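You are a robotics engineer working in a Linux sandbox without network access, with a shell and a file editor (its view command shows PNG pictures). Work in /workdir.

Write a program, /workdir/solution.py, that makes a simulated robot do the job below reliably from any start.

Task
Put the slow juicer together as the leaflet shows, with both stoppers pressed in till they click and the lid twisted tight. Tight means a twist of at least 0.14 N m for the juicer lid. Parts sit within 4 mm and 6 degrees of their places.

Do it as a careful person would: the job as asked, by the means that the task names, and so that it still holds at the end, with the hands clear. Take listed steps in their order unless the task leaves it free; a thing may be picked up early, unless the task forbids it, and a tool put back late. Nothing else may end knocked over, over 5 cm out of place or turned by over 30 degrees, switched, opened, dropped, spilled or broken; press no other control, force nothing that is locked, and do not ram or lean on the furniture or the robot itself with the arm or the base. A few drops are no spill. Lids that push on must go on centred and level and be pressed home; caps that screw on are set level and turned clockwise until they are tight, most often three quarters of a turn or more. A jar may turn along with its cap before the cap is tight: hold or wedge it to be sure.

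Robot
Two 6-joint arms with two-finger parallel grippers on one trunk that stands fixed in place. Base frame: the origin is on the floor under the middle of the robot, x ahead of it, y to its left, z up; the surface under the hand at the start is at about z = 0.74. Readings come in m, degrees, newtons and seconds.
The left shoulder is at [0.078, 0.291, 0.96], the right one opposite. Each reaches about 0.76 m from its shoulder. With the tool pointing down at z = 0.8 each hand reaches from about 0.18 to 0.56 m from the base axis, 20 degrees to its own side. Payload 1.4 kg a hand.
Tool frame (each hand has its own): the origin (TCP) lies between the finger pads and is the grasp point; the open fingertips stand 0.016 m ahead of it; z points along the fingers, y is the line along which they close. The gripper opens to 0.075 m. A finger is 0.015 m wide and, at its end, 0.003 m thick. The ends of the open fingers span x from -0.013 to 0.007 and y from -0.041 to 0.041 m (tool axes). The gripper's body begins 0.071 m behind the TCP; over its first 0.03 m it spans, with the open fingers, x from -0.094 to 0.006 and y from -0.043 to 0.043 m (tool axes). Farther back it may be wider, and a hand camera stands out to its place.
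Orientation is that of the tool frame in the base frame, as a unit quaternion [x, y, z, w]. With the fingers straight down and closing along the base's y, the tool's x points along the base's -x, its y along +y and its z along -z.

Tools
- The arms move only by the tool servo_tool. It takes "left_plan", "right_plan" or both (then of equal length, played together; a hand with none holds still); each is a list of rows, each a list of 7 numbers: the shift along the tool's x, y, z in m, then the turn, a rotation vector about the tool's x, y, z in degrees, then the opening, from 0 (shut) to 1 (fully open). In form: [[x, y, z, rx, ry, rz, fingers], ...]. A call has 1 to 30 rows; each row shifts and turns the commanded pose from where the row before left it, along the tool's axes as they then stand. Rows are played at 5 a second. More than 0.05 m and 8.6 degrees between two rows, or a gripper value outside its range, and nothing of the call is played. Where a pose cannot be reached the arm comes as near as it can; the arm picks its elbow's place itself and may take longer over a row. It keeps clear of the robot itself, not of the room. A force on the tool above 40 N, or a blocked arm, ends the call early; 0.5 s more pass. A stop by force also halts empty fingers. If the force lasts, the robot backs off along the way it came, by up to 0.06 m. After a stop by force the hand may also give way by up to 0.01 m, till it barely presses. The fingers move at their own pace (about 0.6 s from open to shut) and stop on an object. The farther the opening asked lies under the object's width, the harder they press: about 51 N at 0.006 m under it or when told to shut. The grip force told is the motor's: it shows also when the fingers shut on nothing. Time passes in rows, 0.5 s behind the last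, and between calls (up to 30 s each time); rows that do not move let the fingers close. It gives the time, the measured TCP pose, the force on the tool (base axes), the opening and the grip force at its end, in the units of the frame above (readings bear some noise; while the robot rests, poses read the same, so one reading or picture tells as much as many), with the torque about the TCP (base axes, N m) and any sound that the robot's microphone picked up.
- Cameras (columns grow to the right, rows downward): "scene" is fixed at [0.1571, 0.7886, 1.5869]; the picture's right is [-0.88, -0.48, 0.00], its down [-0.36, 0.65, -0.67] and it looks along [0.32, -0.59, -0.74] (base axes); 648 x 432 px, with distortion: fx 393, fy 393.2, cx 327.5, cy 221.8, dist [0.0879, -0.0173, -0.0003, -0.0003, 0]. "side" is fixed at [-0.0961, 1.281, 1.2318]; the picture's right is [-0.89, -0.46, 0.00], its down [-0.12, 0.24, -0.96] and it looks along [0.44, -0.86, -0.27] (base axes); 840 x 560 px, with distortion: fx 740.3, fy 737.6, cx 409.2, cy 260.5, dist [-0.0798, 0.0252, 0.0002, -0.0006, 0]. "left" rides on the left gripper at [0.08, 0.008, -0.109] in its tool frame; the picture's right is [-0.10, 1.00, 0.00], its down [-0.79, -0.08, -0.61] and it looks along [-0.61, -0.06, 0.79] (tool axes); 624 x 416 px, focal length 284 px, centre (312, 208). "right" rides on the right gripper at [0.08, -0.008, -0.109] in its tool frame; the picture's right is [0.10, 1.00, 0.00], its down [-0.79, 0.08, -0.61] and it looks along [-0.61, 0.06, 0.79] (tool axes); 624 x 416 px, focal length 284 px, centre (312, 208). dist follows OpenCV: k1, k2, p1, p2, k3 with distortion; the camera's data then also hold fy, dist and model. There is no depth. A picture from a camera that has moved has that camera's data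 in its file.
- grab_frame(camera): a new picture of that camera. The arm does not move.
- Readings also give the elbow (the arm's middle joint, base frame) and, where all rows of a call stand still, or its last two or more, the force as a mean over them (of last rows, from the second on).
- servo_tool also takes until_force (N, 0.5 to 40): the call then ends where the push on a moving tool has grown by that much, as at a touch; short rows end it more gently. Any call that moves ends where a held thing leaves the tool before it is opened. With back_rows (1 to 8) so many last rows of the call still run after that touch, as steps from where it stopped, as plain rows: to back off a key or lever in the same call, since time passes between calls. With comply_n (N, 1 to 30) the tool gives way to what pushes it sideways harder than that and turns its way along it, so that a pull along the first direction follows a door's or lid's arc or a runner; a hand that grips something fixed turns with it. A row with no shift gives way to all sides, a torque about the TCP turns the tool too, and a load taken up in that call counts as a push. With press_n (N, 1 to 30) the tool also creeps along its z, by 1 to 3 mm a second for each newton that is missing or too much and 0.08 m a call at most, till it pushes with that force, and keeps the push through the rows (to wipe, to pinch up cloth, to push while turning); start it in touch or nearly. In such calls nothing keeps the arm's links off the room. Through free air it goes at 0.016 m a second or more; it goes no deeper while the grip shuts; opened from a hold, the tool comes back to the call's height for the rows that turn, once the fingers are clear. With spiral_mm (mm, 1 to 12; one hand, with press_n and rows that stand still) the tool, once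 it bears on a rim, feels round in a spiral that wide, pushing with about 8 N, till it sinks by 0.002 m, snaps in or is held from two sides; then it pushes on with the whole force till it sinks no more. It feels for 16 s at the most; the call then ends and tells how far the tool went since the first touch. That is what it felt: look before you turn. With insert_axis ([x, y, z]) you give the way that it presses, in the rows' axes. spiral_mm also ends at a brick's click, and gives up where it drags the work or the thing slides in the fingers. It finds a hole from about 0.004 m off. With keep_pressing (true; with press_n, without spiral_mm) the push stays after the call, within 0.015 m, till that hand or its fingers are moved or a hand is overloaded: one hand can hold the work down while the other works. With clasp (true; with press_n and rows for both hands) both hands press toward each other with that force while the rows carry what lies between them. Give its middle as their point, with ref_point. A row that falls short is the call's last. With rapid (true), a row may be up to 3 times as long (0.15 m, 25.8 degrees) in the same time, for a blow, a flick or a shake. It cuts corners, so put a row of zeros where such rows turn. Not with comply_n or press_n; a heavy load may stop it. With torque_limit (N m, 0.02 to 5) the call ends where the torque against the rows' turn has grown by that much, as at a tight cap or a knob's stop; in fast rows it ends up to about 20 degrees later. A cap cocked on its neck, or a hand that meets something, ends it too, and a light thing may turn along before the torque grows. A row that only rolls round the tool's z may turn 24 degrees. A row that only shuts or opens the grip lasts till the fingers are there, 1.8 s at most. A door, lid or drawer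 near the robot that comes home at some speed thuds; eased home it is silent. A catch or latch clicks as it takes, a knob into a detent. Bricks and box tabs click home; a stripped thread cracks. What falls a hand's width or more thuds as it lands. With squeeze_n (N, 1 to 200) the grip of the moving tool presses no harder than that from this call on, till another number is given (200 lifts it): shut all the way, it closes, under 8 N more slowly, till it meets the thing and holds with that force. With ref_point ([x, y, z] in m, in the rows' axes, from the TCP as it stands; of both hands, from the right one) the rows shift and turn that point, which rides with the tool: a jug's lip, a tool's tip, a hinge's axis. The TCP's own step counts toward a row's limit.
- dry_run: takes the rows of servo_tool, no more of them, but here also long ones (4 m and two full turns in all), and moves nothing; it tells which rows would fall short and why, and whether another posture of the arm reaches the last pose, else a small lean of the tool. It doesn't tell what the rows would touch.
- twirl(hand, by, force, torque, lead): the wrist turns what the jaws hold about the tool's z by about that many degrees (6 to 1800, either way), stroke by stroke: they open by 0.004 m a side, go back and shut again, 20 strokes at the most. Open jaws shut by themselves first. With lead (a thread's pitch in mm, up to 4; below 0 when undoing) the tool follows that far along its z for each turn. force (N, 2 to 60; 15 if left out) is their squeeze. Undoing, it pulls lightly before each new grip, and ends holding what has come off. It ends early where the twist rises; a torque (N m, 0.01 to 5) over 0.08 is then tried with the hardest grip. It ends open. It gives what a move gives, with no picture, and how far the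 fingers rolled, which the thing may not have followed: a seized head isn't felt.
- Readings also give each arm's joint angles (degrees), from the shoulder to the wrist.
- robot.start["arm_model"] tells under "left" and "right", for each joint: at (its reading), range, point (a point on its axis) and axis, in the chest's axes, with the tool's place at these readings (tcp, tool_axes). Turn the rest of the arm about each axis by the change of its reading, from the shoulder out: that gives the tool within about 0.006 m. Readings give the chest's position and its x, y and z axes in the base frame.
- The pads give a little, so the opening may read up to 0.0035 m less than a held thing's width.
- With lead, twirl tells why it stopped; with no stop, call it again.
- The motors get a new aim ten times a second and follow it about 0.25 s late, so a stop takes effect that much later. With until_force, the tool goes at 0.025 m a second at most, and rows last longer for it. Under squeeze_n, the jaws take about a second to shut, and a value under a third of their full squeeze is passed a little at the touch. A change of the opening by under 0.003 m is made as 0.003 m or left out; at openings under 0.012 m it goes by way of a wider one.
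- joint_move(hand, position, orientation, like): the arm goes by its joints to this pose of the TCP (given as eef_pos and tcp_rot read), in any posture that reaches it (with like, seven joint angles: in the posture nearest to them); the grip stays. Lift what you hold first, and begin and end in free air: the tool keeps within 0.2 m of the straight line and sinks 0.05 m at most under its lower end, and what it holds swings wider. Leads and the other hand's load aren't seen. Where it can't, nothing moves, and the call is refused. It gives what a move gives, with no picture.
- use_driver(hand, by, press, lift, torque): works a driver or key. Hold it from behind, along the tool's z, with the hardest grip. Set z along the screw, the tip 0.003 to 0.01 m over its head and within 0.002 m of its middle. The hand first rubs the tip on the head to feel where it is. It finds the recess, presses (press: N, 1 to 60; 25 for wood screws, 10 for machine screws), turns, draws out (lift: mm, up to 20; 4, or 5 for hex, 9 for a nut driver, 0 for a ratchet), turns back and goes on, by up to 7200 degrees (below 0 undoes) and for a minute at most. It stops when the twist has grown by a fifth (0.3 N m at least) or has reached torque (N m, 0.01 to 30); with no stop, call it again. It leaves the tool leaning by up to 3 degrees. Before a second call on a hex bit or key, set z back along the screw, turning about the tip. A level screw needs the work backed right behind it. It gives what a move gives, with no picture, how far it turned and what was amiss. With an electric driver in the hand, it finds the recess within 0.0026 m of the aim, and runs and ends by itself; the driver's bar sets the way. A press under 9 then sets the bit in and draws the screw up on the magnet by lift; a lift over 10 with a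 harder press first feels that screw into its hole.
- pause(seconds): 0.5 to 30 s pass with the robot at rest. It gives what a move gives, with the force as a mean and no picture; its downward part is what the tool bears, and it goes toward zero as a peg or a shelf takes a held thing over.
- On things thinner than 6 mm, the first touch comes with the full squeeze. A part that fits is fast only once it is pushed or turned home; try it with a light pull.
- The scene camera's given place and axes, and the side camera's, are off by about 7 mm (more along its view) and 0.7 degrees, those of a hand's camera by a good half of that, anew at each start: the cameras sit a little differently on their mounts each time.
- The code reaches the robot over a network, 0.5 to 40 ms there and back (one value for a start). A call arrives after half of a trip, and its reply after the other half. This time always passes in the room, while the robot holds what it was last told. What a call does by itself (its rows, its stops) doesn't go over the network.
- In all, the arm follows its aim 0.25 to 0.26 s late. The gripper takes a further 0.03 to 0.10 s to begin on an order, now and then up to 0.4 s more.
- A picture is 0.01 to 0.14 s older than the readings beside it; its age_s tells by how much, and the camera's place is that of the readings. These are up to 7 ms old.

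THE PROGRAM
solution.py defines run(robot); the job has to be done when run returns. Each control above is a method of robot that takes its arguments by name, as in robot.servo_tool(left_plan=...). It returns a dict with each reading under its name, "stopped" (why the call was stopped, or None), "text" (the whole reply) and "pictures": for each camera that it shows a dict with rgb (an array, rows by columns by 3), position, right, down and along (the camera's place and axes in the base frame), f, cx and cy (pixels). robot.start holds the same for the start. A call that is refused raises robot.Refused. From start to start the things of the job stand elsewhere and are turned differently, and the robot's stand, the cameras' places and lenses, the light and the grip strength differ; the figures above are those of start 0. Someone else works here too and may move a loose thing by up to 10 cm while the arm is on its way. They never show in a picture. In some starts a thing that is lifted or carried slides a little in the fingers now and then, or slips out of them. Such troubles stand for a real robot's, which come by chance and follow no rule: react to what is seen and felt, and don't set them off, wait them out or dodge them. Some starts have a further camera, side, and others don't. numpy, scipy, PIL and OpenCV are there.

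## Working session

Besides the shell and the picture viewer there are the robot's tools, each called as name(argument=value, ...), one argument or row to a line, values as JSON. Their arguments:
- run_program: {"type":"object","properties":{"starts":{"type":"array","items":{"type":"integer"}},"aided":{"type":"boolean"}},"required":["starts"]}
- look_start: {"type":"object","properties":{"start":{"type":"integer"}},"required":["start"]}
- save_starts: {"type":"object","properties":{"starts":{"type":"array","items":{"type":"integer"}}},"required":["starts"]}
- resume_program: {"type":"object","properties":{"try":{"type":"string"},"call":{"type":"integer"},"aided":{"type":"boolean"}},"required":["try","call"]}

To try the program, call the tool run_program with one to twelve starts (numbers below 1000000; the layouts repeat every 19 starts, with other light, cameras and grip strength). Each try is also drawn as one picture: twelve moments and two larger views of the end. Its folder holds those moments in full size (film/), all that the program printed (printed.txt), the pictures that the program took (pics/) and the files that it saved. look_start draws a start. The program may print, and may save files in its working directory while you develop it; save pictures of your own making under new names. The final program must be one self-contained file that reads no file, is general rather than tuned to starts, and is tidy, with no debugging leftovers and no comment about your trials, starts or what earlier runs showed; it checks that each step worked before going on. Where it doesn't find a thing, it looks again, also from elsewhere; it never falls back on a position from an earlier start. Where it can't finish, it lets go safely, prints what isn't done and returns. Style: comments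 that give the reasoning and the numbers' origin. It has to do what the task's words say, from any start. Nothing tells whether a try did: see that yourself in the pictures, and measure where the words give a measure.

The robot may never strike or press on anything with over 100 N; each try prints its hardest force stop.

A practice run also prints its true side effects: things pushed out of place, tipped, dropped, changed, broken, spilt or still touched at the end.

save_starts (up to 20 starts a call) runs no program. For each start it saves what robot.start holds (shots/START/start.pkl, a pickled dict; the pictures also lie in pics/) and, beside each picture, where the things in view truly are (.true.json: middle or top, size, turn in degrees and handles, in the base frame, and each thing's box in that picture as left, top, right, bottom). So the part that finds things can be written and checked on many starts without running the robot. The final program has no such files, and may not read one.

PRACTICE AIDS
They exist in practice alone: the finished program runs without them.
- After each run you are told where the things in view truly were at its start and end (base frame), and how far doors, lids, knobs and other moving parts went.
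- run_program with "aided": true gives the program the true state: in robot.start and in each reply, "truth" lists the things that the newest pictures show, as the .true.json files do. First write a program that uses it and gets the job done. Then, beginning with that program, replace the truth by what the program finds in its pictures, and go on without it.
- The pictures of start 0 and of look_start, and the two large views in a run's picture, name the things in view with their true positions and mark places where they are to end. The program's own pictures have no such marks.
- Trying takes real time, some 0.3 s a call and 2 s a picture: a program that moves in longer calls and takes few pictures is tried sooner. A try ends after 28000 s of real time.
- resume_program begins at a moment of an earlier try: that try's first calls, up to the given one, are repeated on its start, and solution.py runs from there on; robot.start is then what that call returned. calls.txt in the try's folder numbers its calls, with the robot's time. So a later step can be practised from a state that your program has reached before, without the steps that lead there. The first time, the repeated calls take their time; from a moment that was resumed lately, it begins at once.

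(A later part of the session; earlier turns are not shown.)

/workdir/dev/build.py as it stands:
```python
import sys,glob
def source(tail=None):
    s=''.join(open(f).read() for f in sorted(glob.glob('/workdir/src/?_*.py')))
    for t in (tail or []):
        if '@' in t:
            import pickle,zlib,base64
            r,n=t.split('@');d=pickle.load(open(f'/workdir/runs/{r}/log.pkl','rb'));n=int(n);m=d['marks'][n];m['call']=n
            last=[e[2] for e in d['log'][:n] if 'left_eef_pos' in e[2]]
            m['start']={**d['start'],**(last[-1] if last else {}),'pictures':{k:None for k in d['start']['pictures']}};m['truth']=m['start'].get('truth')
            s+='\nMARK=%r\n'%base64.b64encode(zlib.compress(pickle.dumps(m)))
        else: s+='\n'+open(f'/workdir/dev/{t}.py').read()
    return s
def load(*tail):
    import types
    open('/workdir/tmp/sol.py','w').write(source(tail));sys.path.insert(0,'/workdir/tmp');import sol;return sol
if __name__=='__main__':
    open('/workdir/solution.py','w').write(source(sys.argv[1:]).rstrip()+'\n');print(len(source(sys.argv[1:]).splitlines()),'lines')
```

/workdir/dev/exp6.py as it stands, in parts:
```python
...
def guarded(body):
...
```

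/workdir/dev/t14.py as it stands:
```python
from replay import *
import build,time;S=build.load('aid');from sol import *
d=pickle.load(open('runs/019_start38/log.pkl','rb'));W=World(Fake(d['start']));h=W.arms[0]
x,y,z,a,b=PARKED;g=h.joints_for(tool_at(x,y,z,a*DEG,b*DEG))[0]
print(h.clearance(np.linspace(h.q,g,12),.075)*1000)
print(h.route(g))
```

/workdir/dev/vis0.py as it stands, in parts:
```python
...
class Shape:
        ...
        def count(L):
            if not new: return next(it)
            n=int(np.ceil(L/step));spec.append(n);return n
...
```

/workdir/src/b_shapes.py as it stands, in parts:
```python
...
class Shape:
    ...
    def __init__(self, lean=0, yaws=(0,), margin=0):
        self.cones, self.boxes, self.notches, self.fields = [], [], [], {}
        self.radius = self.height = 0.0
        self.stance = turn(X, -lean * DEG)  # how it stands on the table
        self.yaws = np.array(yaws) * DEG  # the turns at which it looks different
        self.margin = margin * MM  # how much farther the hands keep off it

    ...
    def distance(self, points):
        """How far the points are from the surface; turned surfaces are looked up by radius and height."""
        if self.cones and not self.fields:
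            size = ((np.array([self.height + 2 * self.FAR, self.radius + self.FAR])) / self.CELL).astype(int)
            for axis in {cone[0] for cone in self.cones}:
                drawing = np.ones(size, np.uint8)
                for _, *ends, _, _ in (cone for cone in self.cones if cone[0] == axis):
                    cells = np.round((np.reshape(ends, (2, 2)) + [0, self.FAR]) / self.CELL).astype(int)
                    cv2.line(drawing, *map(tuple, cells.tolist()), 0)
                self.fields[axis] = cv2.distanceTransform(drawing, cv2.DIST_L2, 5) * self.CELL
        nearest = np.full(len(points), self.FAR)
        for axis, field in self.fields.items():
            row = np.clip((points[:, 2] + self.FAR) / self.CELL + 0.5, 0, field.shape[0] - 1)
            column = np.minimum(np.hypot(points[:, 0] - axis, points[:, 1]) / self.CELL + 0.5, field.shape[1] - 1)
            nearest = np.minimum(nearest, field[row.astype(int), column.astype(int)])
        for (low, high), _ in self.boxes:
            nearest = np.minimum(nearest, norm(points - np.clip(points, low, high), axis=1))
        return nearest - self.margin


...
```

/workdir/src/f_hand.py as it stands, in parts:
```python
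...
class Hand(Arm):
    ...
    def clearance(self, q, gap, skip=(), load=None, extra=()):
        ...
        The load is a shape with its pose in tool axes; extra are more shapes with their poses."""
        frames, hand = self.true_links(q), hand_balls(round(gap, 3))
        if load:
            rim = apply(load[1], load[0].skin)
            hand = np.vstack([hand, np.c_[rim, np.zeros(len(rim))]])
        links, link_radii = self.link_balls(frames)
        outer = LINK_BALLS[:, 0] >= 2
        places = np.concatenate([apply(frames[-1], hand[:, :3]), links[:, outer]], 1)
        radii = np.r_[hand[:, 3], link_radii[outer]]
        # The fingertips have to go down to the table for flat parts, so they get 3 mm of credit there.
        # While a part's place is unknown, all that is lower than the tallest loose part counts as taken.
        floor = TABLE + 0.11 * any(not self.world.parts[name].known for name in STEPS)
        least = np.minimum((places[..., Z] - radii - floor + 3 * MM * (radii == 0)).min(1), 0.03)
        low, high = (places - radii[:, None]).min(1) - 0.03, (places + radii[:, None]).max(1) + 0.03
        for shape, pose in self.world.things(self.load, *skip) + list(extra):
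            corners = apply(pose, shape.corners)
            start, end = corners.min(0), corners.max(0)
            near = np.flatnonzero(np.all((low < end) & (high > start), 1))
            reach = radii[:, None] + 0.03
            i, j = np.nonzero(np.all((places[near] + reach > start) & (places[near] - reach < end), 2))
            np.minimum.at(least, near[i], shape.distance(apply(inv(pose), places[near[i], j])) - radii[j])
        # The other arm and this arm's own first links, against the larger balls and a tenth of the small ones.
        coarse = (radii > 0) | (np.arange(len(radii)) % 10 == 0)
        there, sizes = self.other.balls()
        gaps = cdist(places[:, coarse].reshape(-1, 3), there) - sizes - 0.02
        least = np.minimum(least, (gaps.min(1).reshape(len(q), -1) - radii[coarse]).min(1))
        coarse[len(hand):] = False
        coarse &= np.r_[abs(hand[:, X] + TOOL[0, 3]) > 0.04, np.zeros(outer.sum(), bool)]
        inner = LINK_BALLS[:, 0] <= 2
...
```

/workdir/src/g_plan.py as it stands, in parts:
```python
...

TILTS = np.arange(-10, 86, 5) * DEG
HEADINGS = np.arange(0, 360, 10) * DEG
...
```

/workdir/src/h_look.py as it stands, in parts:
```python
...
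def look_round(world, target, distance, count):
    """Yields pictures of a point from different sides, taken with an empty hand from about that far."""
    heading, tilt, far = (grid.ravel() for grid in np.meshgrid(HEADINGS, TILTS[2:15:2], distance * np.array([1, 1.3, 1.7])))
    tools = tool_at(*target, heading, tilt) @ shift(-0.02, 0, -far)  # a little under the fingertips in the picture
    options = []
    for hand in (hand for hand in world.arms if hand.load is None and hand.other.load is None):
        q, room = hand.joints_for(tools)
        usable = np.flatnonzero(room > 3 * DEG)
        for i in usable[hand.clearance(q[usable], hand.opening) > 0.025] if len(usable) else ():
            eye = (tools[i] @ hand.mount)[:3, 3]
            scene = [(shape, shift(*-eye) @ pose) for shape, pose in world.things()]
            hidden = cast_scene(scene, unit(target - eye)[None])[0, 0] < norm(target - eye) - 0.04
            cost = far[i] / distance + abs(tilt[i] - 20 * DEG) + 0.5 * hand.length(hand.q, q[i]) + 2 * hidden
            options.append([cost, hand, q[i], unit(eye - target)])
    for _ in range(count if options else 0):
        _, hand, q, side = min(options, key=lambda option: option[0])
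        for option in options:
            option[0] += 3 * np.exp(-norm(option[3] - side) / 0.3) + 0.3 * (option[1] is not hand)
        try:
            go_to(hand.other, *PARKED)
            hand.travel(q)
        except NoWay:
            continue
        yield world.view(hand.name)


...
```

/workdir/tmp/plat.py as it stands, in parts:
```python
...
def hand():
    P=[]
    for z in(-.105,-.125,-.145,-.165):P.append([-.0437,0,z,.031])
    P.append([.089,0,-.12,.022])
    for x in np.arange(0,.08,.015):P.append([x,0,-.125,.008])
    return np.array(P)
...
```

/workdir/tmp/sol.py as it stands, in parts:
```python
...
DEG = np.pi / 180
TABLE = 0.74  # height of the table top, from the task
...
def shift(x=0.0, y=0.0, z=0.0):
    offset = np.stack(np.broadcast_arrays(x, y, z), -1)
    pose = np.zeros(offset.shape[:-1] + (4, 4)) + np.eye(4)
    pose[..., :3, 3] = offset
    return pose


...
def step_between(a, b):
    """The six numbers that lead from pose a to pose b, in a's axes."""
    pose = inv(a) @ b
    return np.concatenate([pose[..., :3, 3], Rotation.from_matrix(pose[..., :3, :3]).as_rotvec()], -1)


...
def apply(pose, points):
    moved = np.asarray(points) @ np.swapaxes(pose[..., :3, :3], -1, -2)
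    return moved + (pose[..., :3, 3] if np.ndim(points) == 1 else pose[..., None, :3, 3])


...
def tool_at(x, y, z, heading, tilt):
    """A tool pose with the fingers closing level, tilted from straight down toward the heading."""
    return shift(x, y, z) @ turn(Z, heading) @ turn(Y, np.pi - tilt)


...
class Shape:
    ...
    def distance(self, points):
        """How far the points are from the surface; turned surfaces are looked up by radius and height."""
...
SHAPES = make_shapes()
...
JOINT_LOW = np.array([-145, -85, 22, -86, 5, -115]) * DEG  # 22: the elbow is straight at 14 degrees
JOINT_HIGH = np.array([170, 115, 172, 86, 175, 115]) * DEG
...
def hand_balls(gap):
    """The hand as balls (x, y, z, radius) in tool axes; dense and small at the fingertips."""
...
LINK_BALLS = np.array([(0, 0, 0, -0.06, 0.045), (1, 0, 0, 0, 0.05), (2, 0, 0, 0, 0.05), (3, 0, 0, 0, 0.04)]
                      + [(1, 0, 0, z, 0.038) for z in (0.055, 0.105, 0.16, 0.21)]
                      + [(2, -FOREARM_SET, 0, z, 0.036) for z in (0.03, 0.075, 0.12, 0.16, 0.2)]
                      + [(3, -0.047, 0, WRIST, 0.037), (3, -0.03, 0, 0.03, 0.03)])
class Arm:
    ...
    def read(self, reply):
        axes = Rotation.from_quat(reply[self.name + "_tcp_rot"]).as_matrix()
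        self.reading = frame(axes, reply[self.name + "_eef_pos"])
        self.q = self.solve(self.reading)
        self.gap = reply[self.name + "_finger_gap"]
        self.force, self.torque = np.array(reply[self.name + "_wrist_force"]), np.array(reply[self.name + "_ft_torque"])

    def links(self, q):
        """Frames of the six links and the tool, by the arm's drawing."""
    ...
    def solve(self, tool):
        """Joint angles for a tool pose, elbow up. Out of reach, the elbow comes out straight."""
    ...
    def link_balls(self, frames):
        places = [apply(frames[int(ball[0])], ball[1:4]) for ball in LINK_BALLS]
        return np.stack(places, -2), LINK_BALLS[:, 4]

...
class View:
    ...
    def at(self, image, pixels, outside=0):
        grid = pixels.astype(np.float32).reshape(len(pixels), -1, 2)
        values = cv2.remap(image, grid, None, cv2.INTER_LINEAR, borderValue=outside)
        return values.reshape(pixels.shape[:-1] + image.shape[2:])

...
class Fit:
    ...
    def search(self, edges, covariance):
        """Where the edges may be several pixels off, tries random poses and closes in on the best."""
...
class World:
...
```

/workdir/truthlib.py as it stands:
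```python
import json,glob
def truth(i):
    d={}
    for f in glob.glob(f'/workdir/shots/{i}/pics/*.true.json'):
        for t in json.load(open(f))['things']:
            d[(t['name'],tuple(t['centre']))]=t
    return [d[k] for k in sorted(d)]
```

```bash
cd /workdir && sed -i 's/nearest = np.full(len(points), self.FAR)$/nearest = np.full(len(points), self.FAR + self.margin)/' src/b_shapes.py && python3 dev/t14.py 2>&1 | tail -2; (OMP_NUM_THREADS=1 timeout 550 python3 dev/t4.py 0 2 3 4 5 6 7 8 9 > tmp/p1.txt & sleep 1; OMP_NUM_THREADS=1 timeout 550 python3 dev/t4.py 11 12 13 14 15 16 17 18 > tmp/p2.txt; wait); cat tmp/p1.txt tmp/p2.txt
```

```text
[30. 30. 30. 30. 30. 30. 30. 30. 30. 30. 30. 30.]
[[-0.9 -0.1  1.8  1.2  1.5 -0.4]]
0 16s  pulpcup:l25/1 juicecu:r45/1 sieve:r45/1 bowl:l35/3 seal:l30/4 cage:l35/3 screen:l40/4 auger:l50/4 pulpsto:l30/1 juicest:r50/1 lid:l65/4 hopper:r25/5>l45/2 pusher:l55/2
2 11s  pulpcup:r25/2 juicecu:r25/1 sieve:r25/1 bowl:l20/2 seal:l40/5 cage:l25/3 screen:r45/4 auger:l45/3 pulpsto:r25/1 juicest:r15/2 lid:r50/3 hopper:r35/2 pusher:r45/1
3 18s  pulpcup:l55/3 juicecu:r25/4>l40/1 sieve:l35/1 bowl:l35/2 seal:l35/4 cage:l40/3 screen:l45/4 auger:l65/4 pulpsto:r35/1 juicest:l30/1 lid:r75/5 hopper:r60/5 pusher:l65/2
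4 12s  pulpcup:l25/1 juicecu:r25/1 sieve:r20/1 bowl:l20/2 seal:l25/3 cage:l30/2 screen:l35/4 auger:r55/3 pulpsto:l30/1 juicest:r30/1 lid:r55/4 hopper:r40/3 pusher:l55/2
5 24s  pulpcup:l5/3 juicecu:r20/4>l25/1 sieve:l25/1 bowl:l30/4 seal:XXX cage:l25/3 screen:l25/4 auger:l50/3 pulpsto:r30/1 juicest:l25/1 lid:l45/3 hopper:r50/3 pusher:r65/2
6 8s  pulpcup:l35/1 juicecu:r35/1 sieve:r30/1 bowl:l40/4 seal:l35/4 cage:l40/3 screen:l45/4 auger:l65/4 pulpsto:l30/1 juicest:r35/2 lid:l70/4 hopper:r55/3 pusher:l60/2
7 9s  pulpcup:l40/1 juicecu:r25/1 sieve:r25/1 bowl:l25/2 seal:l30/4 cage:l35/3 screen:l35/4 auger:l55/3 pulpsto:l30/1 juicest:r30/1 lid:l65/4 hopper:r55/4 pusher:l55/2
8 27s  pulpcup:l25/1 juicecu:r40/1 sieve:l30/1 bowl:l20/2 seal:r50/10>r25/3 cage:r30/2 screen:l30/4 auger:r50/3 pulpsto:XXX juicest:r10/5>r30/1 lid:l50/3 hopper:r40/2 pusher:l50/1
9 16s  pulpcup:XXX juicecu:r35/1 sieve:r25/1 bowl:l50/7>l35/3 seal:r35/4 cage:l45/3 screen:l45/4 auger:l65/4 pulpsto:r50/3 juicest:r30/1 lid:r65/4 hopper:r50/3 pusher:r65/2
11 10s  pulpcup:l25/1 juicecu:r25/1 sieve:r25/1 bowl:l20/2 seal:l25/3 cage:l30/3 screen:l30/4 auger:l50/3 pulpsto:l30/1 juicest:r30/1 lid:l60/3 hopper:r45/3 pusher:l50/1
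12 27s  pulpcup:l50/9>l40/1 juicecu:r35/1 sieve:r40/1 bowl:l25/2 seal:l25/3 cage:l30/2 screen:l35/4 auger:l55/3 pulpsto:l40/1 juicest:l35/1 lid:l60/4 hopper:r30/5>l45/2 pusher:l55/2
13 13s  pulpcup:l35/1 juicecu:r35/1 sieve:r25/1 bowl:XXX seal:r50/11>r35/4 cage:l45/3 screen:l45/4 auger:l65/4 pulpsto:l30/1 juicest:r30/1 lid:r65/4 hopper:r50/3 pusher:r65/2
14 11s  pulpcup:l10/2 juicecu:r25/1 sieve:l25/1 bowl:l40/4 seal:r30/4 cage:l25/2 screen:l30/4 auger:l40/3 pulpsto:l30/1 juicest:r30/1 lid:l60/3 hopper:r45/2 pusher:l45/1
15 38s  pulpcup:l25/1 juicecu:XXX sieve:XXX bowl:l40/7>l40/4 seal:r25/11>l40/6 cage:l50/3 screen:l50/4 auger:l65/4 pulpsto:r35/1 juicest:XXX lid:l70/4 hopper:r25/6>l55/3 pusher:r75/3
16 8s  pulpcup:r60/2 juicecu:l50/2 sieve:l25/1 bowl:l25/2 seal:l25/3 cage:l30/2 screen:l35/4 auger:l55/3 pulpsto:l45/2 juicest:l30/1 lid:l60/4 hopper:l60/5 pusher:l55/2
17 11s  pulpcup:l25/1 juicecu:r25/1 sieve:r25/1 bowl:l30/6>l30/3 seal:r25/3 cage:r35/3 screen:l35/4 auger:r45/3 pulpsto:r30/1 juicest:r30/1 lid:r50/3 hopper:r40/2 pusher:r45/1
18 10s  pulpcup:l25/1 juicecu:r25/2 sieve:r55/3 bowl:l20/2 seal:r40/5 cage:r45/3 screen:l30/4 auger:l50/3 pulpsto:l30/1 juicest:l50/2 lid:l55/3 hopper:r55/3 pusher:l50/1
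```

```bash
cd /workdir && sed -i 's/^TILTS = np.arange(-10, 86, 5) \* DEG/TILTS = np.arange(-30, 86, 5) * DEG/' src/g_plan.py && sed -i 's/TILTS\[2:15:2\]/np.arange(0, 61, 10) * DEG/' src/h_look.py && cat > dev/exp9.py <<'E'
def run(robot):
    W=World(robot);rnd=np.random.default_rng(1);st=SHAPES['stand'];st.margin=0;out=[]
    for h in W.arms:
      n=0
      while n<70:
        T=tool_at(rnd.uniform(.17,.3),rnd.uniform(-.1,.45)*h.side,TABLE+rnd.uniform(.01,.08),rnd.uniform(-np.pi,np.pi),rnd.uniform(-35,50)*DEG)
        q=h.solve(T)
        if np.min(np.minimum(q-JOINT_LOW,JOINT_HIGH-q))<0: continue
        fr=np.array(h.links(q));b=hand_balls(.046);pl,r=h.link_balls(fr);P=np.vstack([apply(fr[-1],b[:,:3]),pl]);R=np.r_[b[:,3],r];dd=st.distance(P-[0,0,TABLE])-R;dd[len(b):][LINK_BALLS[:,0]<2]=1;i=dd.argmin()
        if not -0.002<dd[i]<.028: continue
        up=shift(.05,0,.15)@T
        if np.min(np.minimum(h.solve(up)-JOINT_LOW,JOINT_HIGH-h.solve(up)))<0: continue
        aims=np.array([*h.links(np.linspace(h.q,h.solve(up),12))[-1],T]);steps=step_between(aims[:-1],aims[1:])/[1,1,1,DEG,DEG,DEG]
        rep=robot.dry_run(**{h.name+'_plan':[[*s,.6] for s in steps.tolist()]});n+=1
        out.append((h.name,T,dd[i],b[i] if i<len(b) else LINK_BALLS[i-len(b)],rep['text']))
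    pickle.dump(out,open('dry.pkl','wb'));print(out[0][-1],out[1][-1])
E
python3 dev/build.py aid rec exp9
```

```text
1754 lines
```

run_program(
  starts=[46],
  aided=true,
)

```text
start 46: the program ran to its end; ended at 1 s after 140 calls; force stops 0; side effects: none; picture: runs/022_start46/film.png
truly, at the start (base frame, m): juicer base middle [0.456, 0.019, 0.818], turned -65.0 degrees; juice cup middle [0.344, -0.51, 0.783], turned 75.0 degrees; pulp cup middle [0.259, 0.089, 0.783], turned -17.0 degrees; cup sieve middle [0.255, -0.06, 0.752], turned -23.0 degrees; juicer bowl middle [0.59, 0.328, 0.769], turned -89.0 degrees; shaft seal middle [0.216, 0.021, 0.744], turned 12.0 degrees; wiper cage middle [0.252, 0.265, 0.773], turned 131.0 degrees; juicing screen middle [0.421, 0.32, 0.779], turned 70.0 degrees; auger middle [0.394, -0.393, 0.784], turned -71.0 degrees; hopper middle [0.521, -0.418, 0.762], turned -48.0 degrees; pusher middle [0.249, -0.227, 0.788], turned -7.0 degrees; spout stopper middle [0.184, -0.056, 0.75], turned -20.0 degrees; spout stopper middle [0.225, -0.409, 0.75], turned -111.0 degrees; juicer lid middle [0.414, -0.248, 0.792], turned 77.0 degrees
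truly, at the end (base frame, m): juicer base middle [0.456, 0.019, 0.818], turned -65.0 degrees; juice cup middle [0.344, -0.51, 0.783], turned 75.0 degrees; pulp cup middle [0.259, 0.089, 0.783], turned -17.0 degrees; cup sieve middle [0.255, -0.06, 0.752], turned -23.0 degrees; juicer bowl middle [0.59, 0.328, 0.769], turned -89.0 degrees; shaft seal middle [0.216, 0.021, 0.744], turned 12.0 degrees; wiper cage middle [0.252, 0.265, 0.773], turned 131.0 degrees; juicing screen middle [0.421, 0.32, 0.779], turned 70.0 degrees; auger middle [0.394, -0.393, 0.784], turned -71.0 degrees; hopper middle [0.521, -0.418, 0.762], turned -48.0 degrees; pusher middle [0.249, -0.227, 0.788], turned -7.0 degrees; spout stopper middle [0.184, -0.056, 0.75], turned -20.0 degrees; spout stopper middle [0.225, -0.409, 0.75], turned -111.0 degrees; juicer lid middle [0.414, -0.248, 0.792], turned 77.0 degrees
every row is in reach left hand would fall short: row 12 (row 12: the arm would meet the robot's body; short by 0.059 m and 0.0 degrees; no clear posture reaches the last pose from here)
```

```bash
cd /workdir && python3 - <<'E'
import pickle,numpy as np,re
np.set_printoptions(precision=0,suppress=True,linewidth=200)
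o=pickle.load(open('runs/022_start46/dry.pkl','rb'))
for n,T,d,b,t in sorted(o,key=lambda x:x[2])[::2]:
    m=re.search(r'row (\d+) \(row \d+: (.*?); short by ([\d.]+)',t)
    print(n[0],'%.0f'%(d*1000),(T[:3,3]-[0,0,.74])*1000,'h%.0f t%.0f'%(np.degrees(np.arctan2(-T[0,1],T[1,1])),np.degrees(np.arcsin(-T[2,0]*-1))),b*1000,'ok' if not m else (m[1],m[2][-12:],m[3]))
E
```

```text
r -2 [201.  49.  62.] h98 t-31 [ -8.  36. -83.  18.] ok
l -1 [185. 211.  61.] h68 t34 [ -8.  36. -83.  18.] ('12', "robot's body", '0.07')
r -1 [251.  38.  80.] h142 t10 [-80.  36. -83.  18.] ok
l -0 [247. 176.  13.] h-143 t-10 [-80. -36. -83.  18.] ('12', "robot's body", '0.042')
l 0 [190. 165.  73.] h-28 t-15 [  7. -46. -47.   0.] ('12', "robot's body", '0.027')
l 0 [197. 445.  61.] h132 t31 [  7.  46. -47.   0.] ('12', "robot's body", '0.054')
l 0 [187. 151.  79.] h34 t-14 [  6.  38. -29.   0.] ('12', "robot's body", '0.032')
l 0 [196. 208.  66.] h55 t-17 [  6.  42. -38.   0.] ('12', "robot's body", '0.041')
l 0 [186.  37.  39.] h40 t5 [  7.  46. -47.   0.] ('12', "robot's body", '0.05')
r 0 [ 229. -113.   36.] h131 t-26 [-94.  46. -56.   0.] ('12', "robot's body", '0.014')
r 0 [ 183. -226.   73.] h124 t3 [-14.  26.   7.   0.] ('12', "robot's body", '0.057')
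r 0 [ 237. -385.   40.] h47 t-46 [ -8.  36. -83.  18.] ('12', "robot's body", '0.024')
l 1 [186. 437.  67.] h118 t-44 [-26.  46. -56.   0.] ('12', "robot's body", '0.06')
l 1 [214. 279.  25.] h-54 t2 [  89.    0. -121.   21.] ('12', "robot's body", '0.014')
l 1 [191.  99.  69.] h-56 t14 [  7. -46. -47.   0.] ('12', "robot's body", '0.044')
l 1 [214. 141.  31.] h-65 t-4 [  89.    0. -121.   21.] ('12', "robot's body", '0.036')
l 2 [226. 169.  77.] h34 t-23 [  89.    0. -121.   21.] ok
r 2 [292.  53.  42.] h161 t30 [-80.  36. -83.  18.] ok
r 3 [181.  -5.  23.] h-7 t7 [  89.    0. -121.   21.] ok
l 3 [185.  98.  17.] h36 t13 [  89.    0. -121.   21.] ('12', "robot's body", '0.037')
r 4 [235. -23.  67.] h43 t-18 [  89.    0. -121.   21.] ok
r 4 [ 205. -237.   71.] h-51 t-9 [  8. -46. -56.   0.] ('12', "robot's body", '0.02')
r 4 [ 194. -262.   41.] h-63 t26 [  7. -46. -47.   0.] ('12', "robot's body", '0.048')
r 5 [ 210. -124.   64.] h67 t-11 [  8.  46. -65.   0.] ('12', "robot's body", '0.025')
l 5 [253. 355.  55.] h60 t-38 [  89.    0. -121.   21.] ('12', "robot's body", '0.024')
r 5 [ 269. -307.   73.] h-20 t-20 [  89.    0. -121.   21.] ok
l 6 [207. 425.  56.] h-49 t-9 [ -8. -36. -83.  18.] ('12', "robot's body", '0.025')
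r 6 [ 234. -419.   64.] h18 t-34 [  89.    0. -121.   21.] ok
r 8 [ 178. -402.   71.] h-15 t15 [  6. -25.  16.   0.] ok
r 8 [ 268. -217.   53.] h133 t6 [-80.  36. -83.  18.] ('12', "robot's body", '0.021')
l 9 [297.  -6.  53.] h-166 t27 [-80. -36. -83.  18.] ok
l 10 [242. 334.  23.] h116 t-12 [-80.  36. -83.  18.] ('12', "robot's body", '0.027')
r 10 [238. -86.  13.] h102 t10 [-80.  36. -83.  18.] ok
r 10 [ 212. -319.   63.] h78 t-0 [ -8.  36. -83.  18.] ('12', "robot's body", '0.022')
r 11 [ 224. -353.   44.] h-79 t-26 [ -8. -36. -83.  18.] ('12', "robot's body", '0.024')
l 11 [206. 402.  46.] h-71 t20 [ -8. -36. -83.  18.] ('12', "robot's body", '0.033')
r 11 [ 268. -418.   75.] h19 t-24 [  89.    0. -121.   21.] ok
l 12 [220. 208.  53.] h-90 t1 [-80. -36. -83.  18.] ('12', "robot's body", '0.016')
r 12 [ 288. -262.   73.] h8 t-18 [  89.    0. -121.   21.] ok
l 13 [243. 105.  57.] h-25 t-9 [  89.    0. -121.   21.] ok
r 14 [230. -18.  40.] h149 t-33 [-94.  46. -56.   0.] ok
l 14 [189. 341.  25.] h-9 t15 [  89.    0. -121.   21.] ok
r 14 [ 248. -418.   27.] h46 t-43 [ -8.  36. -83.  18.] ok
l 14 [225.  60.  21.] h4 t16 [  89.    0. -121.   21.] ok
r 15 [237. -97.  38.] h116 t-27 [-94.  46. -56.   0.] ok
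l 16 [180. 104.  38.] h5 t5 [  89.    0. -121.   21.] ok
l 16 [283. 123.  70.] h-126 t31 [-80. -36. -83.  18.] ok
r 17 [ 204. -188.   17.] h-49 t20 [  89.    0. -121.   21.] ok
l 17 [206. 203.  49.] h-0 t-1 [  89.    0. -121.   21.] ok
r 18 [ 210. -203.   28.] h69 t24 [  7.  46. -47.   0.] ('12', "robot's body", '0.022')
r 18 [ 218. -326.   79.] h-92 t-12 [  7. -46. -47.   0.] ('12', "robot's body", '0.004')
l 18 [266. 370.  70.] h-47 t-25 [  89.    0. -121.   21.] ok
l 19 [259. 333.  23.] h109 t19 [-80.  36. -83.  18.] ok
r 19 [188.  20.  17.] h-7 t30 [  89.    0. -121.   21.] ok
l 19 [210. 118.  76.] h-108 t-49 [-26. -46. -56.   0.] ('12', "robot's body", '0.006')
r 20 [ 227. -161.   25.] h-86 t7 [ -8. -36. -83.  18.] ok
l 20 [247. -10.  20.] h-102 t7 [-80. -36. -83.  18.] ok
l 21 [245. 432.  42.] h121 t30 [ -8.  36. -83.  18.] ok
r 21 [208. -77.  77.] h-37 t1 [  8. -46. -56.   0.] ('11', 'he other arm', '0.007')
l 21 [243. 435.  57.] h-41 t-29 [ -8. -36. -83.  18.] ok
r 22 [285.  18.  60.] h31 t-13 [  89.    0. -121.   21.] ok
l 22 [240. 388.  61.] h-33 t-6 [  89.    0. -121.   21.] ok
l 22 [241. 432.  59.] h16 t-4 [  89.    0. -121.   21.] ok
l 23 [255. 404.  35.] h-30 t4 [  89.    0. -121.   21.] ok
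r 24 [ 218. -113.   34.] h-70 t20 [  7. -46. -47.   0.] ok
r 24 [ 234. -335.   42.] h88 t-19 [ -8.  36. -83.  18.] ok
l 25 [231. 307.  68.] h-91 t-31 [ -8. -36. -83.  18.] ok
r 25 [259.  87.  33.] h129 t-20 [-94.  46. -56.   0.] ok
l 25 [276.  20.  45.] h-145 t-9 [-94. -46. -56.   0.] ok
l 27 [282. 138.  29.] h-56 t-49 [  89.    0. -121.   21.] ok
```

```bash
cd /workdir && python3 - <<'E'
def sub(f,a,b,n=1):
    s=open(f).read();assert s.count(a)>=1,(f,a);open(f,'w').write(s.replace(a,b,n))
sub('src/b_shapes.py',"nearest = np.full(len(points), self.FAR + self.margin)","nearest = np.full(len(points), self.FAR + self.margin)")
sub('src/b_shapes.py',"        return nearest - self.margin\n","        return nearest\n")
sub('src/b_shapes.py',"# how much farther the hands keep off it","# how much farther the arms, but for their cameras, keep off it")
sub('src/f_hand.py',"        radii = np.r_[hand[:, 3], link_radii[outer]]\n","        radii = np.r_[hand[:, 3], link_radii[outer]]\n        guarded = np.r_[hand[:, X] < 0.01, link_radii[outer] > 0]\n")
sub('src/f_hand.py',"            np.minimum.at(least, near[i], shape.distance(apply(inv(pose), places[near[i], j])) - radii[j])","            gaps = shape.distance(apply(inv(pose), places[near[i], j])) - radii[j] - shape.margin * guarded[j]\n            np.minimum.at(least, near[i], gaps)")
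E
(OMP_NUM_THREADS=1 timeout 550 python3 dev/t4.py 5 8 > tmp/p1.txt & sleep 1; OMP_NUM_THREADS=1 timeout 550 python3 dev/t4.py 12 13 > tmp/p2.txt; wait); cat tmp/p1.txt tmp/p2.txt; python3 dev/t14.py | tail -1;python3 dev/build.py aid rec trace
```

```text
5 28s  pulpcup:l5/3 juicecu:r25/4>l25/1 sieve:l25/1 bowl:l30/4 seal:l15/7 cage:l25/3 screen:l25/4 auger:l50/3 pulpsto:l25/1 juicest:l25/1 lid:l45/3 hopper:r50/3 pusher:r65/2
8 15s  pulpcup:l25/1 juicecu:r40/1 sieve:l30/1 bowl:l20/2 seal:l15/8 cage:r30/2 screen:l30/4 auger:r50/3 pulpsto:l5/5 juicest:r20/4 lid:l50/3 hopper:r40/2 pusher:l50/1
12 30s  pulpcup:l50/9>l40/1 juicecu:r35/1 sieve:r40/1 bowl:l25/2 seal:l25/3 cage:l30/2 screen:l35/4 auger:l55/3 pulpsto:l40/1 juicest:l35/1 lid:l60/4 hopper:r30/5>l45/2 pusher:l55/2
13 14s  pulpcup:l35/1 juicecu:r35/1 sieve:r25/1 bowl:XXX seal:r50/11>r35/4 cage:l45/3 screen:l45/4 auger:l65/4 pulpsto:l30/1 juicest:r30/1 lid:r65/4 hopper:r50/3 pusher:r65/2
[[-0.9 -0.1  1.8  1.2  1.5 -0.4]]
1805 lines
```

run_program(
  starts=[38,40,42,46,41,43],
  aided=true,
)

```text
start 38: the program ran to its end; ended at 282 s after 207 calls; force stops 0; side effects: none; picture: runs/023_start38/film.png
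truly, at the start (base frame, m): juicer base middle [0.589, 0.145, 0.818], turned -80.0 degrees; juice cup middle [0.389, -0.37, 0.783], turned 37.0 degrees; pulp cup middle [0.348, 0.374, 0.783], turned 19.0 degrees; cup sieve middle [0.416, 0.01, 0.752], turned -77.0 degrees; juicer bowl middle [0.642, 0.453, 0.769], turned -129.0 degrees; shaft seal middle [0.369, -0.072, 0.744], turned -175.0 degrees; wiper cage middle [0.454, 0.376, 0.773], turned -88.0 degrees; juicing screen middle [0.441, 0.55, 0.779], turned 132.0 degrees; auger middle [0.385, 0.232, 0.784], turned -171.0 degrees; hopper middle [0.531, -0.33, 0.762], turned -109.0 degrees; pusher middle [0.494, -0.144, 0.788], turned 0.0 degrees; spout stopper middle [0.431, 0.075, 0.75], turned -13.0 degrees; spout stopper middle [0.328, 0.063, 0.75], turned -126.0 degrees; juicer lid middle [0.62, -0.164, 0.792], turned -167.0 degrees
truly, at the end (base frame, m): juicer base middle [0.589, 0.145, 0.818], turned -80.0 degrees; juice cup middle [0.606, 0.049, 0.795], turned 96.0 degrees; pulp cup middle [0.571, 0.241, 0.795], turned -51.0 degrees; cup sieve middle [0.607, 0.049, 0.836], turned -78.0 degrees; juicer bowl middle [0.589, 0.144, 0.894], turned -81.0 degrees; shaft seal middle [0.588, 0.145, 0.898], turned -136.0 degrees; wiper cage middle [0.454, 0.376, 0.773], turned -88.0 degrees; juicing screen middle [0.441, 0.55, 0.779], turned 132.0 degrees; auger middle [0.385, 0.232, 0.784], turned -171.0 degrees; hopper middle [0.531, -0.33, 0.762], turned -109.0 degrees; pusher middle [0.494, -0.144, 0.788], turned 0.0 degrees; spout stopper middle [0.431, 0.075, 0.75], turned -13.0 degrees; spout stopper middle [0.328, 0.063, 0.75], turned -126.0 degrees; juicer lid middle [0.62, -0.164, 0.792],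 turned -167.0 degrees
pulcup juicup sie bow? bow x x [198 a part has slipped out of the fingers] [207 the seal is nowhere to be seen standing]
calls 207 real 399 cpu 59

start 40: the program ran to its end; ended at 270 s after 184 calls; force stops 1, the hardest at 44 N; side effects: jc seal is still touched; jc bowl is still touched; picture: runs/023_start40/film.png
truly, at the start (base frame, m): juicer base middle [0.427, -0.013, 0.818], turned 178.0 degrees; juice cup middle [0.338, -0.319, 0.783], turned -7.0 degrees; pulp cup middle [0.233, 0.068, 0.783], turned -161.0 degrees; cup sieve middle [0.394, -0.155, 0.752], turned 126.0 degrees; juicer bowl middle [0.57, 0.186, 0.769], turned 164.0 degrees; shaft seal middle [0.232, -0.115, 0.744], turned 64.0 degrees; wiper cage middle [0.371, 0.178, 0.773], turned -109.0 degrees; juicing screen middle [0.257, 0.319, 0.779], turned 79.0 degrees; auger middle [0.222, -0.224, 0.784], turned -154.0 degrees; hopper middle [0.415, -0.494, 0.762], turned 29.0 degrees; pusher middle [0.529, -0.512, 0.788], turned 108.0 degrees; spout stopper middle [0.289, -0.456, 0.75], turned 8.0 degrees; spout stopper middle [0.24, -0.374, 0.75], turned 159.0 degrees; juicer lid middle [0.456, -0.285, 0.792], turned -169.0 degrees
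truly, at the end (base frame, m): juicer base middle [0.427, -0.013, 0.818], turned 178.0 degrees; juice cup middle [0.33, -0.008, 0.795], turned 21.0 degrees; pulp cup middle [0.526, -0.016, 0.795], turned -143.0 degrees; cup sieve middle [0.331, -0.006, 0.836], turned 144.0 degrees; juicer bowl middle [0.427, -0.013, 0.894], turned 177.0 degrees; shaft seal middle [0.427, -0.012, 0.897], turned -87.0 degrees; wiper cage middle [0.371, 0.178, 0.773], turned -109.0 degrees; juicing screen middle [0.257, 0.319, 0.779], turned 79.0 degrees; auger middle [0.222, -0.224, 0.784], turned -154.0 degrees; hopper middle [0.415, -0.494, 0.762], turned 29.0 degrees; pusher middle [0.529, -0.512, 0.788], turned 108.0 degrees; spout stopper middle [0.289, -0.456, 0.75], turned 8.0 degrees; spout stopper middle [0.24, -0.374, 0.75], turned 159.0 degrees; juicer lid middle [0.456, -0.285, 0.792], turned -169.0 degrees; juicer leaflet middle [0.71, -0.307, 0.873], turned -91.0 degrees
pulcup juicup sie bow [184 stopped in row 7 (left hand): the force on the tool passed i]
calls 184 real 367 cpu 53

start 42: the program ran to its end; ended at 359 s after 247 calls; force stops 0; side effects: none; picture: runs/023_start42/film.png
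truly, at the start (base frame, m): juicer base middle [0.497, 0.002, 0.818], turned -98.0 degrees; juice cup middle [0.268, -0.164, 0.783], turned -89.0 degrees; pulp cup middle [0.318, 0.107, 0.783], turned 165.0 degrees; cup sieve middle [0.341, -0.293, 0.752], turned -97.0 degrees; juicer bowl middle [0.554, 0.313, 0.769], turned -12.0 degrees; shaft seal middle [0.315, -0.086, 0.744], turned 168.0 degrees; wiper cage middle [0.353, 0.253, 0.773], turned -81.0 degrees; juicing screen middle [0.342, 0.417, 0.779], turned 113.0 degrees; auger middle [0.495, -0.375, 0.784], turned -95.0 degrees; hopper middle [0.27, -0.387, 0.762], turned -87.0 degrees; pusher middle [0.289, -0.016, 0.788], turned 177.0 degrees; spout stopper middle [0.371, -0.071, 0.75], turned 48.0 degrees; spout stopper middle [0.367, -0.119, 0.75], turned -19.0 degrees; juicer lid middle [0.512, -0.252, 0.792], turned 100.0 degrees
truly, at the end (base frame, m): juicer base middle [0.497, 0.002, 0.818], turned -98.0 degrees; juice cup middle [0.484, -0.095, 0.795], turned -87.0 degrees; cup sieve middle [0.484, -0.094, 0.836], turned -55.0 degrees; juicer bowl middle [0.497, 0.003, 0.894], turned -97.0 degrees; shaft seal middle [0.497, 0.002, 0.887], turned 120.0 degrees; wiper cage middle [0.353, 0.253, 0.773], turned -81.0 degrees; auger middle [0.495, -0.375, 0.784], turned -95.0 degrees; hopper middle [0.27, -0.387, 0.762], turned -87.0 degrees; pusher middle [0.289, -0.016, 0.788], turned 177.0 degrees; spout stopper middle [0.371, -0.071, 0.75], turned 48.0 degrees; spout stopper middle [0.367, -0.119, 0.75], turned -19.0 degrees; juicer lid middle [0.512, -0.252, 0.792], turned 100.0 degrees
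pulcup juicup sie bow [156 a part has slipped out of the fingers] <sought 165 seal at[390.> [175 a part has slipped out of the fingers] [223 the seal isn't where it was] [247 the seal is nowhere to be seen standing]
calls 247 real 480 cpu 67

start 46: the program ran to its end; ended at 311 s after 231 calls; force stops 1, the hardest at 45 N; side effects: jc seal is still touched; jc bowl is still touched; picture: runs/023_start46/film.png
truly, at the start (base frame, m): juicer base middle [0.456, 0.019, 0.818], turned -65.0 degrees; juice cup middle [0.344, -0.51, 0.783], turned 75.0 degrees; pulp cup middle [0.259, 0.089, 0.783], turned -17.0 degrees; cup sieve middle [0.255, -0.06, 0.752], turned -23.0 degrees; juicer bowl middle [0.59, 0.328, 0.769], turned -89.0 degrees; shaft seal middle [0.216, 0.021, 0.744], turned 12.0 degrees; wiper cage middle [0.252, 0.265, 0.773], turned 131.0 degrees; juicing screen middle [0.421, 0.32, 0.779], turned 70.0 degrees; auger middle [0.394, -0.393, 0.784], turned -71.0 degrees; hopper middle [0.521, -0.418, 0.762], turned -48.0 degrees; pusher middle [0.249, -0.227, 0.788], turned -7.0 degrees; spout stopper middle [0.184, -0.056, 0.75], turned -20.0 degrees; spout stopper middle [0.225, -0.409, 0.75], turned -111.0 degrees; juicer lid middle [0.414, -0.248, 0.792], turned 77.0 degrees
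truly, at the end (base frame, m): juicer base middle [0.456, 0.019, 0.818], turned -65.0 degrees; juice cup middle [0.498, -0.069, 0.795], turned -180.0 degrees; pulp cup middle [0.414, 0.107, 0.795], turned 9.0 degrees; cup sieve middle [0.499, -0.069, 0.836], turned -28.0 degrees; juicer bowl middle [0.456, 0.02, 0.894], turned -65.0 degrees; shaft seal middle [0.456, 0.019, 0.896], turned 147.0 degrees; wiper cage middle [0.252, 0.265, 0.773], turned 131.0 degrees; juicing screen middle [0.421, 0.32, 0.779], turned 70.0 degrees; auger middle [0.394, -0.393, 0.784], turned -71.0 degrees; hopper middle [0.521, -0.418, 0.762], turned -48.0 degrees; pusher middle [0.249, -0.227, 0.788], turned -7.0 degrees; spout stopper middle [0.184, -0.056, 0.75], turned -20.0 degrees; spout stopper middle [0.225, -0.409, 0.75], turned -111.0 degrees; juicer lid middle [0.414, -0.248, 0.792], turned 77.0 degrees; juicer leaflet middle [0.729, -0.249, 0.873], turned -83.0 degrees
pulcup juicup [97 a part has slipped out of the fingers] sie bow x x x x [231 stopped in row 6 (left hand): the force on the tool passed i]
calls 231 real 431 cpu 53

start 41: the program ran to its end; ended at 322 s after 211 calls; force stops 0; side effects: none; picture: runs/023_start41/film.png
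truly, at the start (base frame, m): juicer base middle [0.591, 0.053, 0.818], turned 81.0 degrees; juice cup middle [0.537, -0.389, 0.783], turned 9.0 degrees; pulp cup middle [0.364, 0.409, 0.783], turned 143.0 degrees; cup sieve middle [0.365, 0.072, 0.752], turned 155.0 degrees; juicer bowl middle [0.635, 0.39, 0.769], turned 83.0 degrees; shaft seal middle [0.396, 0.172, 0.744], turned 93.0 degrees; wiper cage middle [0.472, 0.267, 0.773], turned 1.0 degrees; juicing screen middle [0.488, 0.419, 0.779], turned -59.0 degrees; auger middle [0.411, -0.051, 0.784], turned -10.0 degrees; hopper middle [0.674, -0.428, 0.762], turned 18.0 degrees; pusher middle [0.482, -0.238, 0.788], turned -87.0 degrees; spout stopper middle [0.457, 0.132, 0.75], turned 123.0 degrees; spout stopper middle [0.37, -0.132, 0.75], turned 34.0 degrees; juicer lid middle [0.655, -0.26, 0.792], turned 88.0 degrees
truly, at the end (base frame, m): juicer base middle [0.591, 0.053, 0.818], turned 81.0 degrees; juice cup middle [0.366, 0.235, 0.783], turned 137.0 degrees; pulp cup middle [0.576, -0.045, 0.795], turned 114.0 degrees; cup sieve middle [0.365, 0.072, 0.752], turned 155.0 degrees; juicer bowl middle [0.635, 0.39, 0.769], turned 83.0 degrees; shaft seal middle [0.396, 0.172, 0.744], turned 93.0 degrees; wiper cage middle [0.472, 0.267, 0.773], turned 1.0 degrees; juicing screen middle [0.488, 0.419, 0.779], turned -59.0 degrees; auger middle [0.411, -0.051, 0.784], turned -10.0 degrees; hopper middle [0.674, -0.428, 0.762], turned 18.0 degrees; pusher middle [0.482, -0.238, 0.788], turned -87.0 degrees; spout stopper middle [0.457, 0.132, 0.75], turned 123.0 degrees; spout stopper middle [0.37, -0.132, 0.75], turned 34.0 degrees; juicer lid middle [0.655, -0.26, 0.792], turned 88.0 degrees
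pulcup juicup? juicup? juicup? juicup? juicup? juicup? [211 the juice cup isn't in its place]
calls 211 real 439 cpu 99

start 43: the program ran to its end; ended at 244 s after 155 calls; force stops 0; side effects: jc juice is still touched; jc base is still touched; picture: runs/023_start43/film.png
truly, at the start (base frame, m): juicer base middle [0.49, 0.11, 0.818], turned 1.0 degrees; juice cup middle [0.311, -0.396, 0.783], turned 150.0 degrees; pulp cup middle [0.204, 0.214, 0.783], turned -94.0 degrees; cup sieve middle [0.27, 0.073, 0.752], turned -157.0 degrees; juicer bowl middle [0.554, 0.325, 0.769], turned 171.0 degrees; shaft seal middle [0.2, -0.026, 0.744], turned 122.0 degrees; wiper cage middle [0.304, 0.252, 0.773], turned -89.0 degrees; juicing screen middle [0.242, 0.396, 0.779], turned -152.0 degrees; auger middle [0.274, -0.27, 0.784], turned 81.0 degrees; hopper middle [0.512, -0.36, 0.762], turned -1.0 degrees; pusher middle [0.53, -0.256, 0.788], turned 153.0 degrees; spout stopper middle [0.314, 0.161, 0.75], turned -65.0 degrees; spout stopper middle [0.401, 0.002, 0.75], turned 139.0 degrees; juicer lid middle [0.453, -0.114, 0.792], turned -4.0 degrees
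truly, at the end (base frame, m): juicer base middle [0.49, 0.11, 0.818], turned 1.0 degrees; juice cup middle [0.586, 0.107, 0.8], turned -129.0 degrees; pulp cup middle [0.392, 0.108, 0.795], turned 136.0 degrees; cup sieve middle [0.27, 0.073, 0.752], turned -157.0 degrees; juicer bowl middle [0.554, 0.325, 0.769], turned 171.0 degrees; shaft seal middle [0.2, -0.026, 0.744], turned 122.0 degrees; wiper cage middle [0.304, 0.252, 0.773], turned -89.0 degrees; juicing screen middle [0.242, 0.396, 0.779], turned -152.0 degrees; auger middle [0.274, -0.27, 0.784], turned 81.0 degrees; hopper middle [0.512, -0.36, 0.762], turned -1.0 degrees; pusher middle [0.53, -0.256, 0.788], turned 153.0 degrees; spout stopper middle [0.314, 0.161, 0.75], turned -65.0 degrees; spout stopper middle [0.401, 0.002, 0.75], turned 139.0 degrees; juicer lid middle [0.453, -0.114, 0.792], turned -4.0 degrees; juicer leaflet middle [0.747, -0.189, 0.873], turned -90.0 degrees
pulcup juicup? juicup? x x x x [155 the right hand can't reach that far]
calls 155 real 358 cpu 76
```

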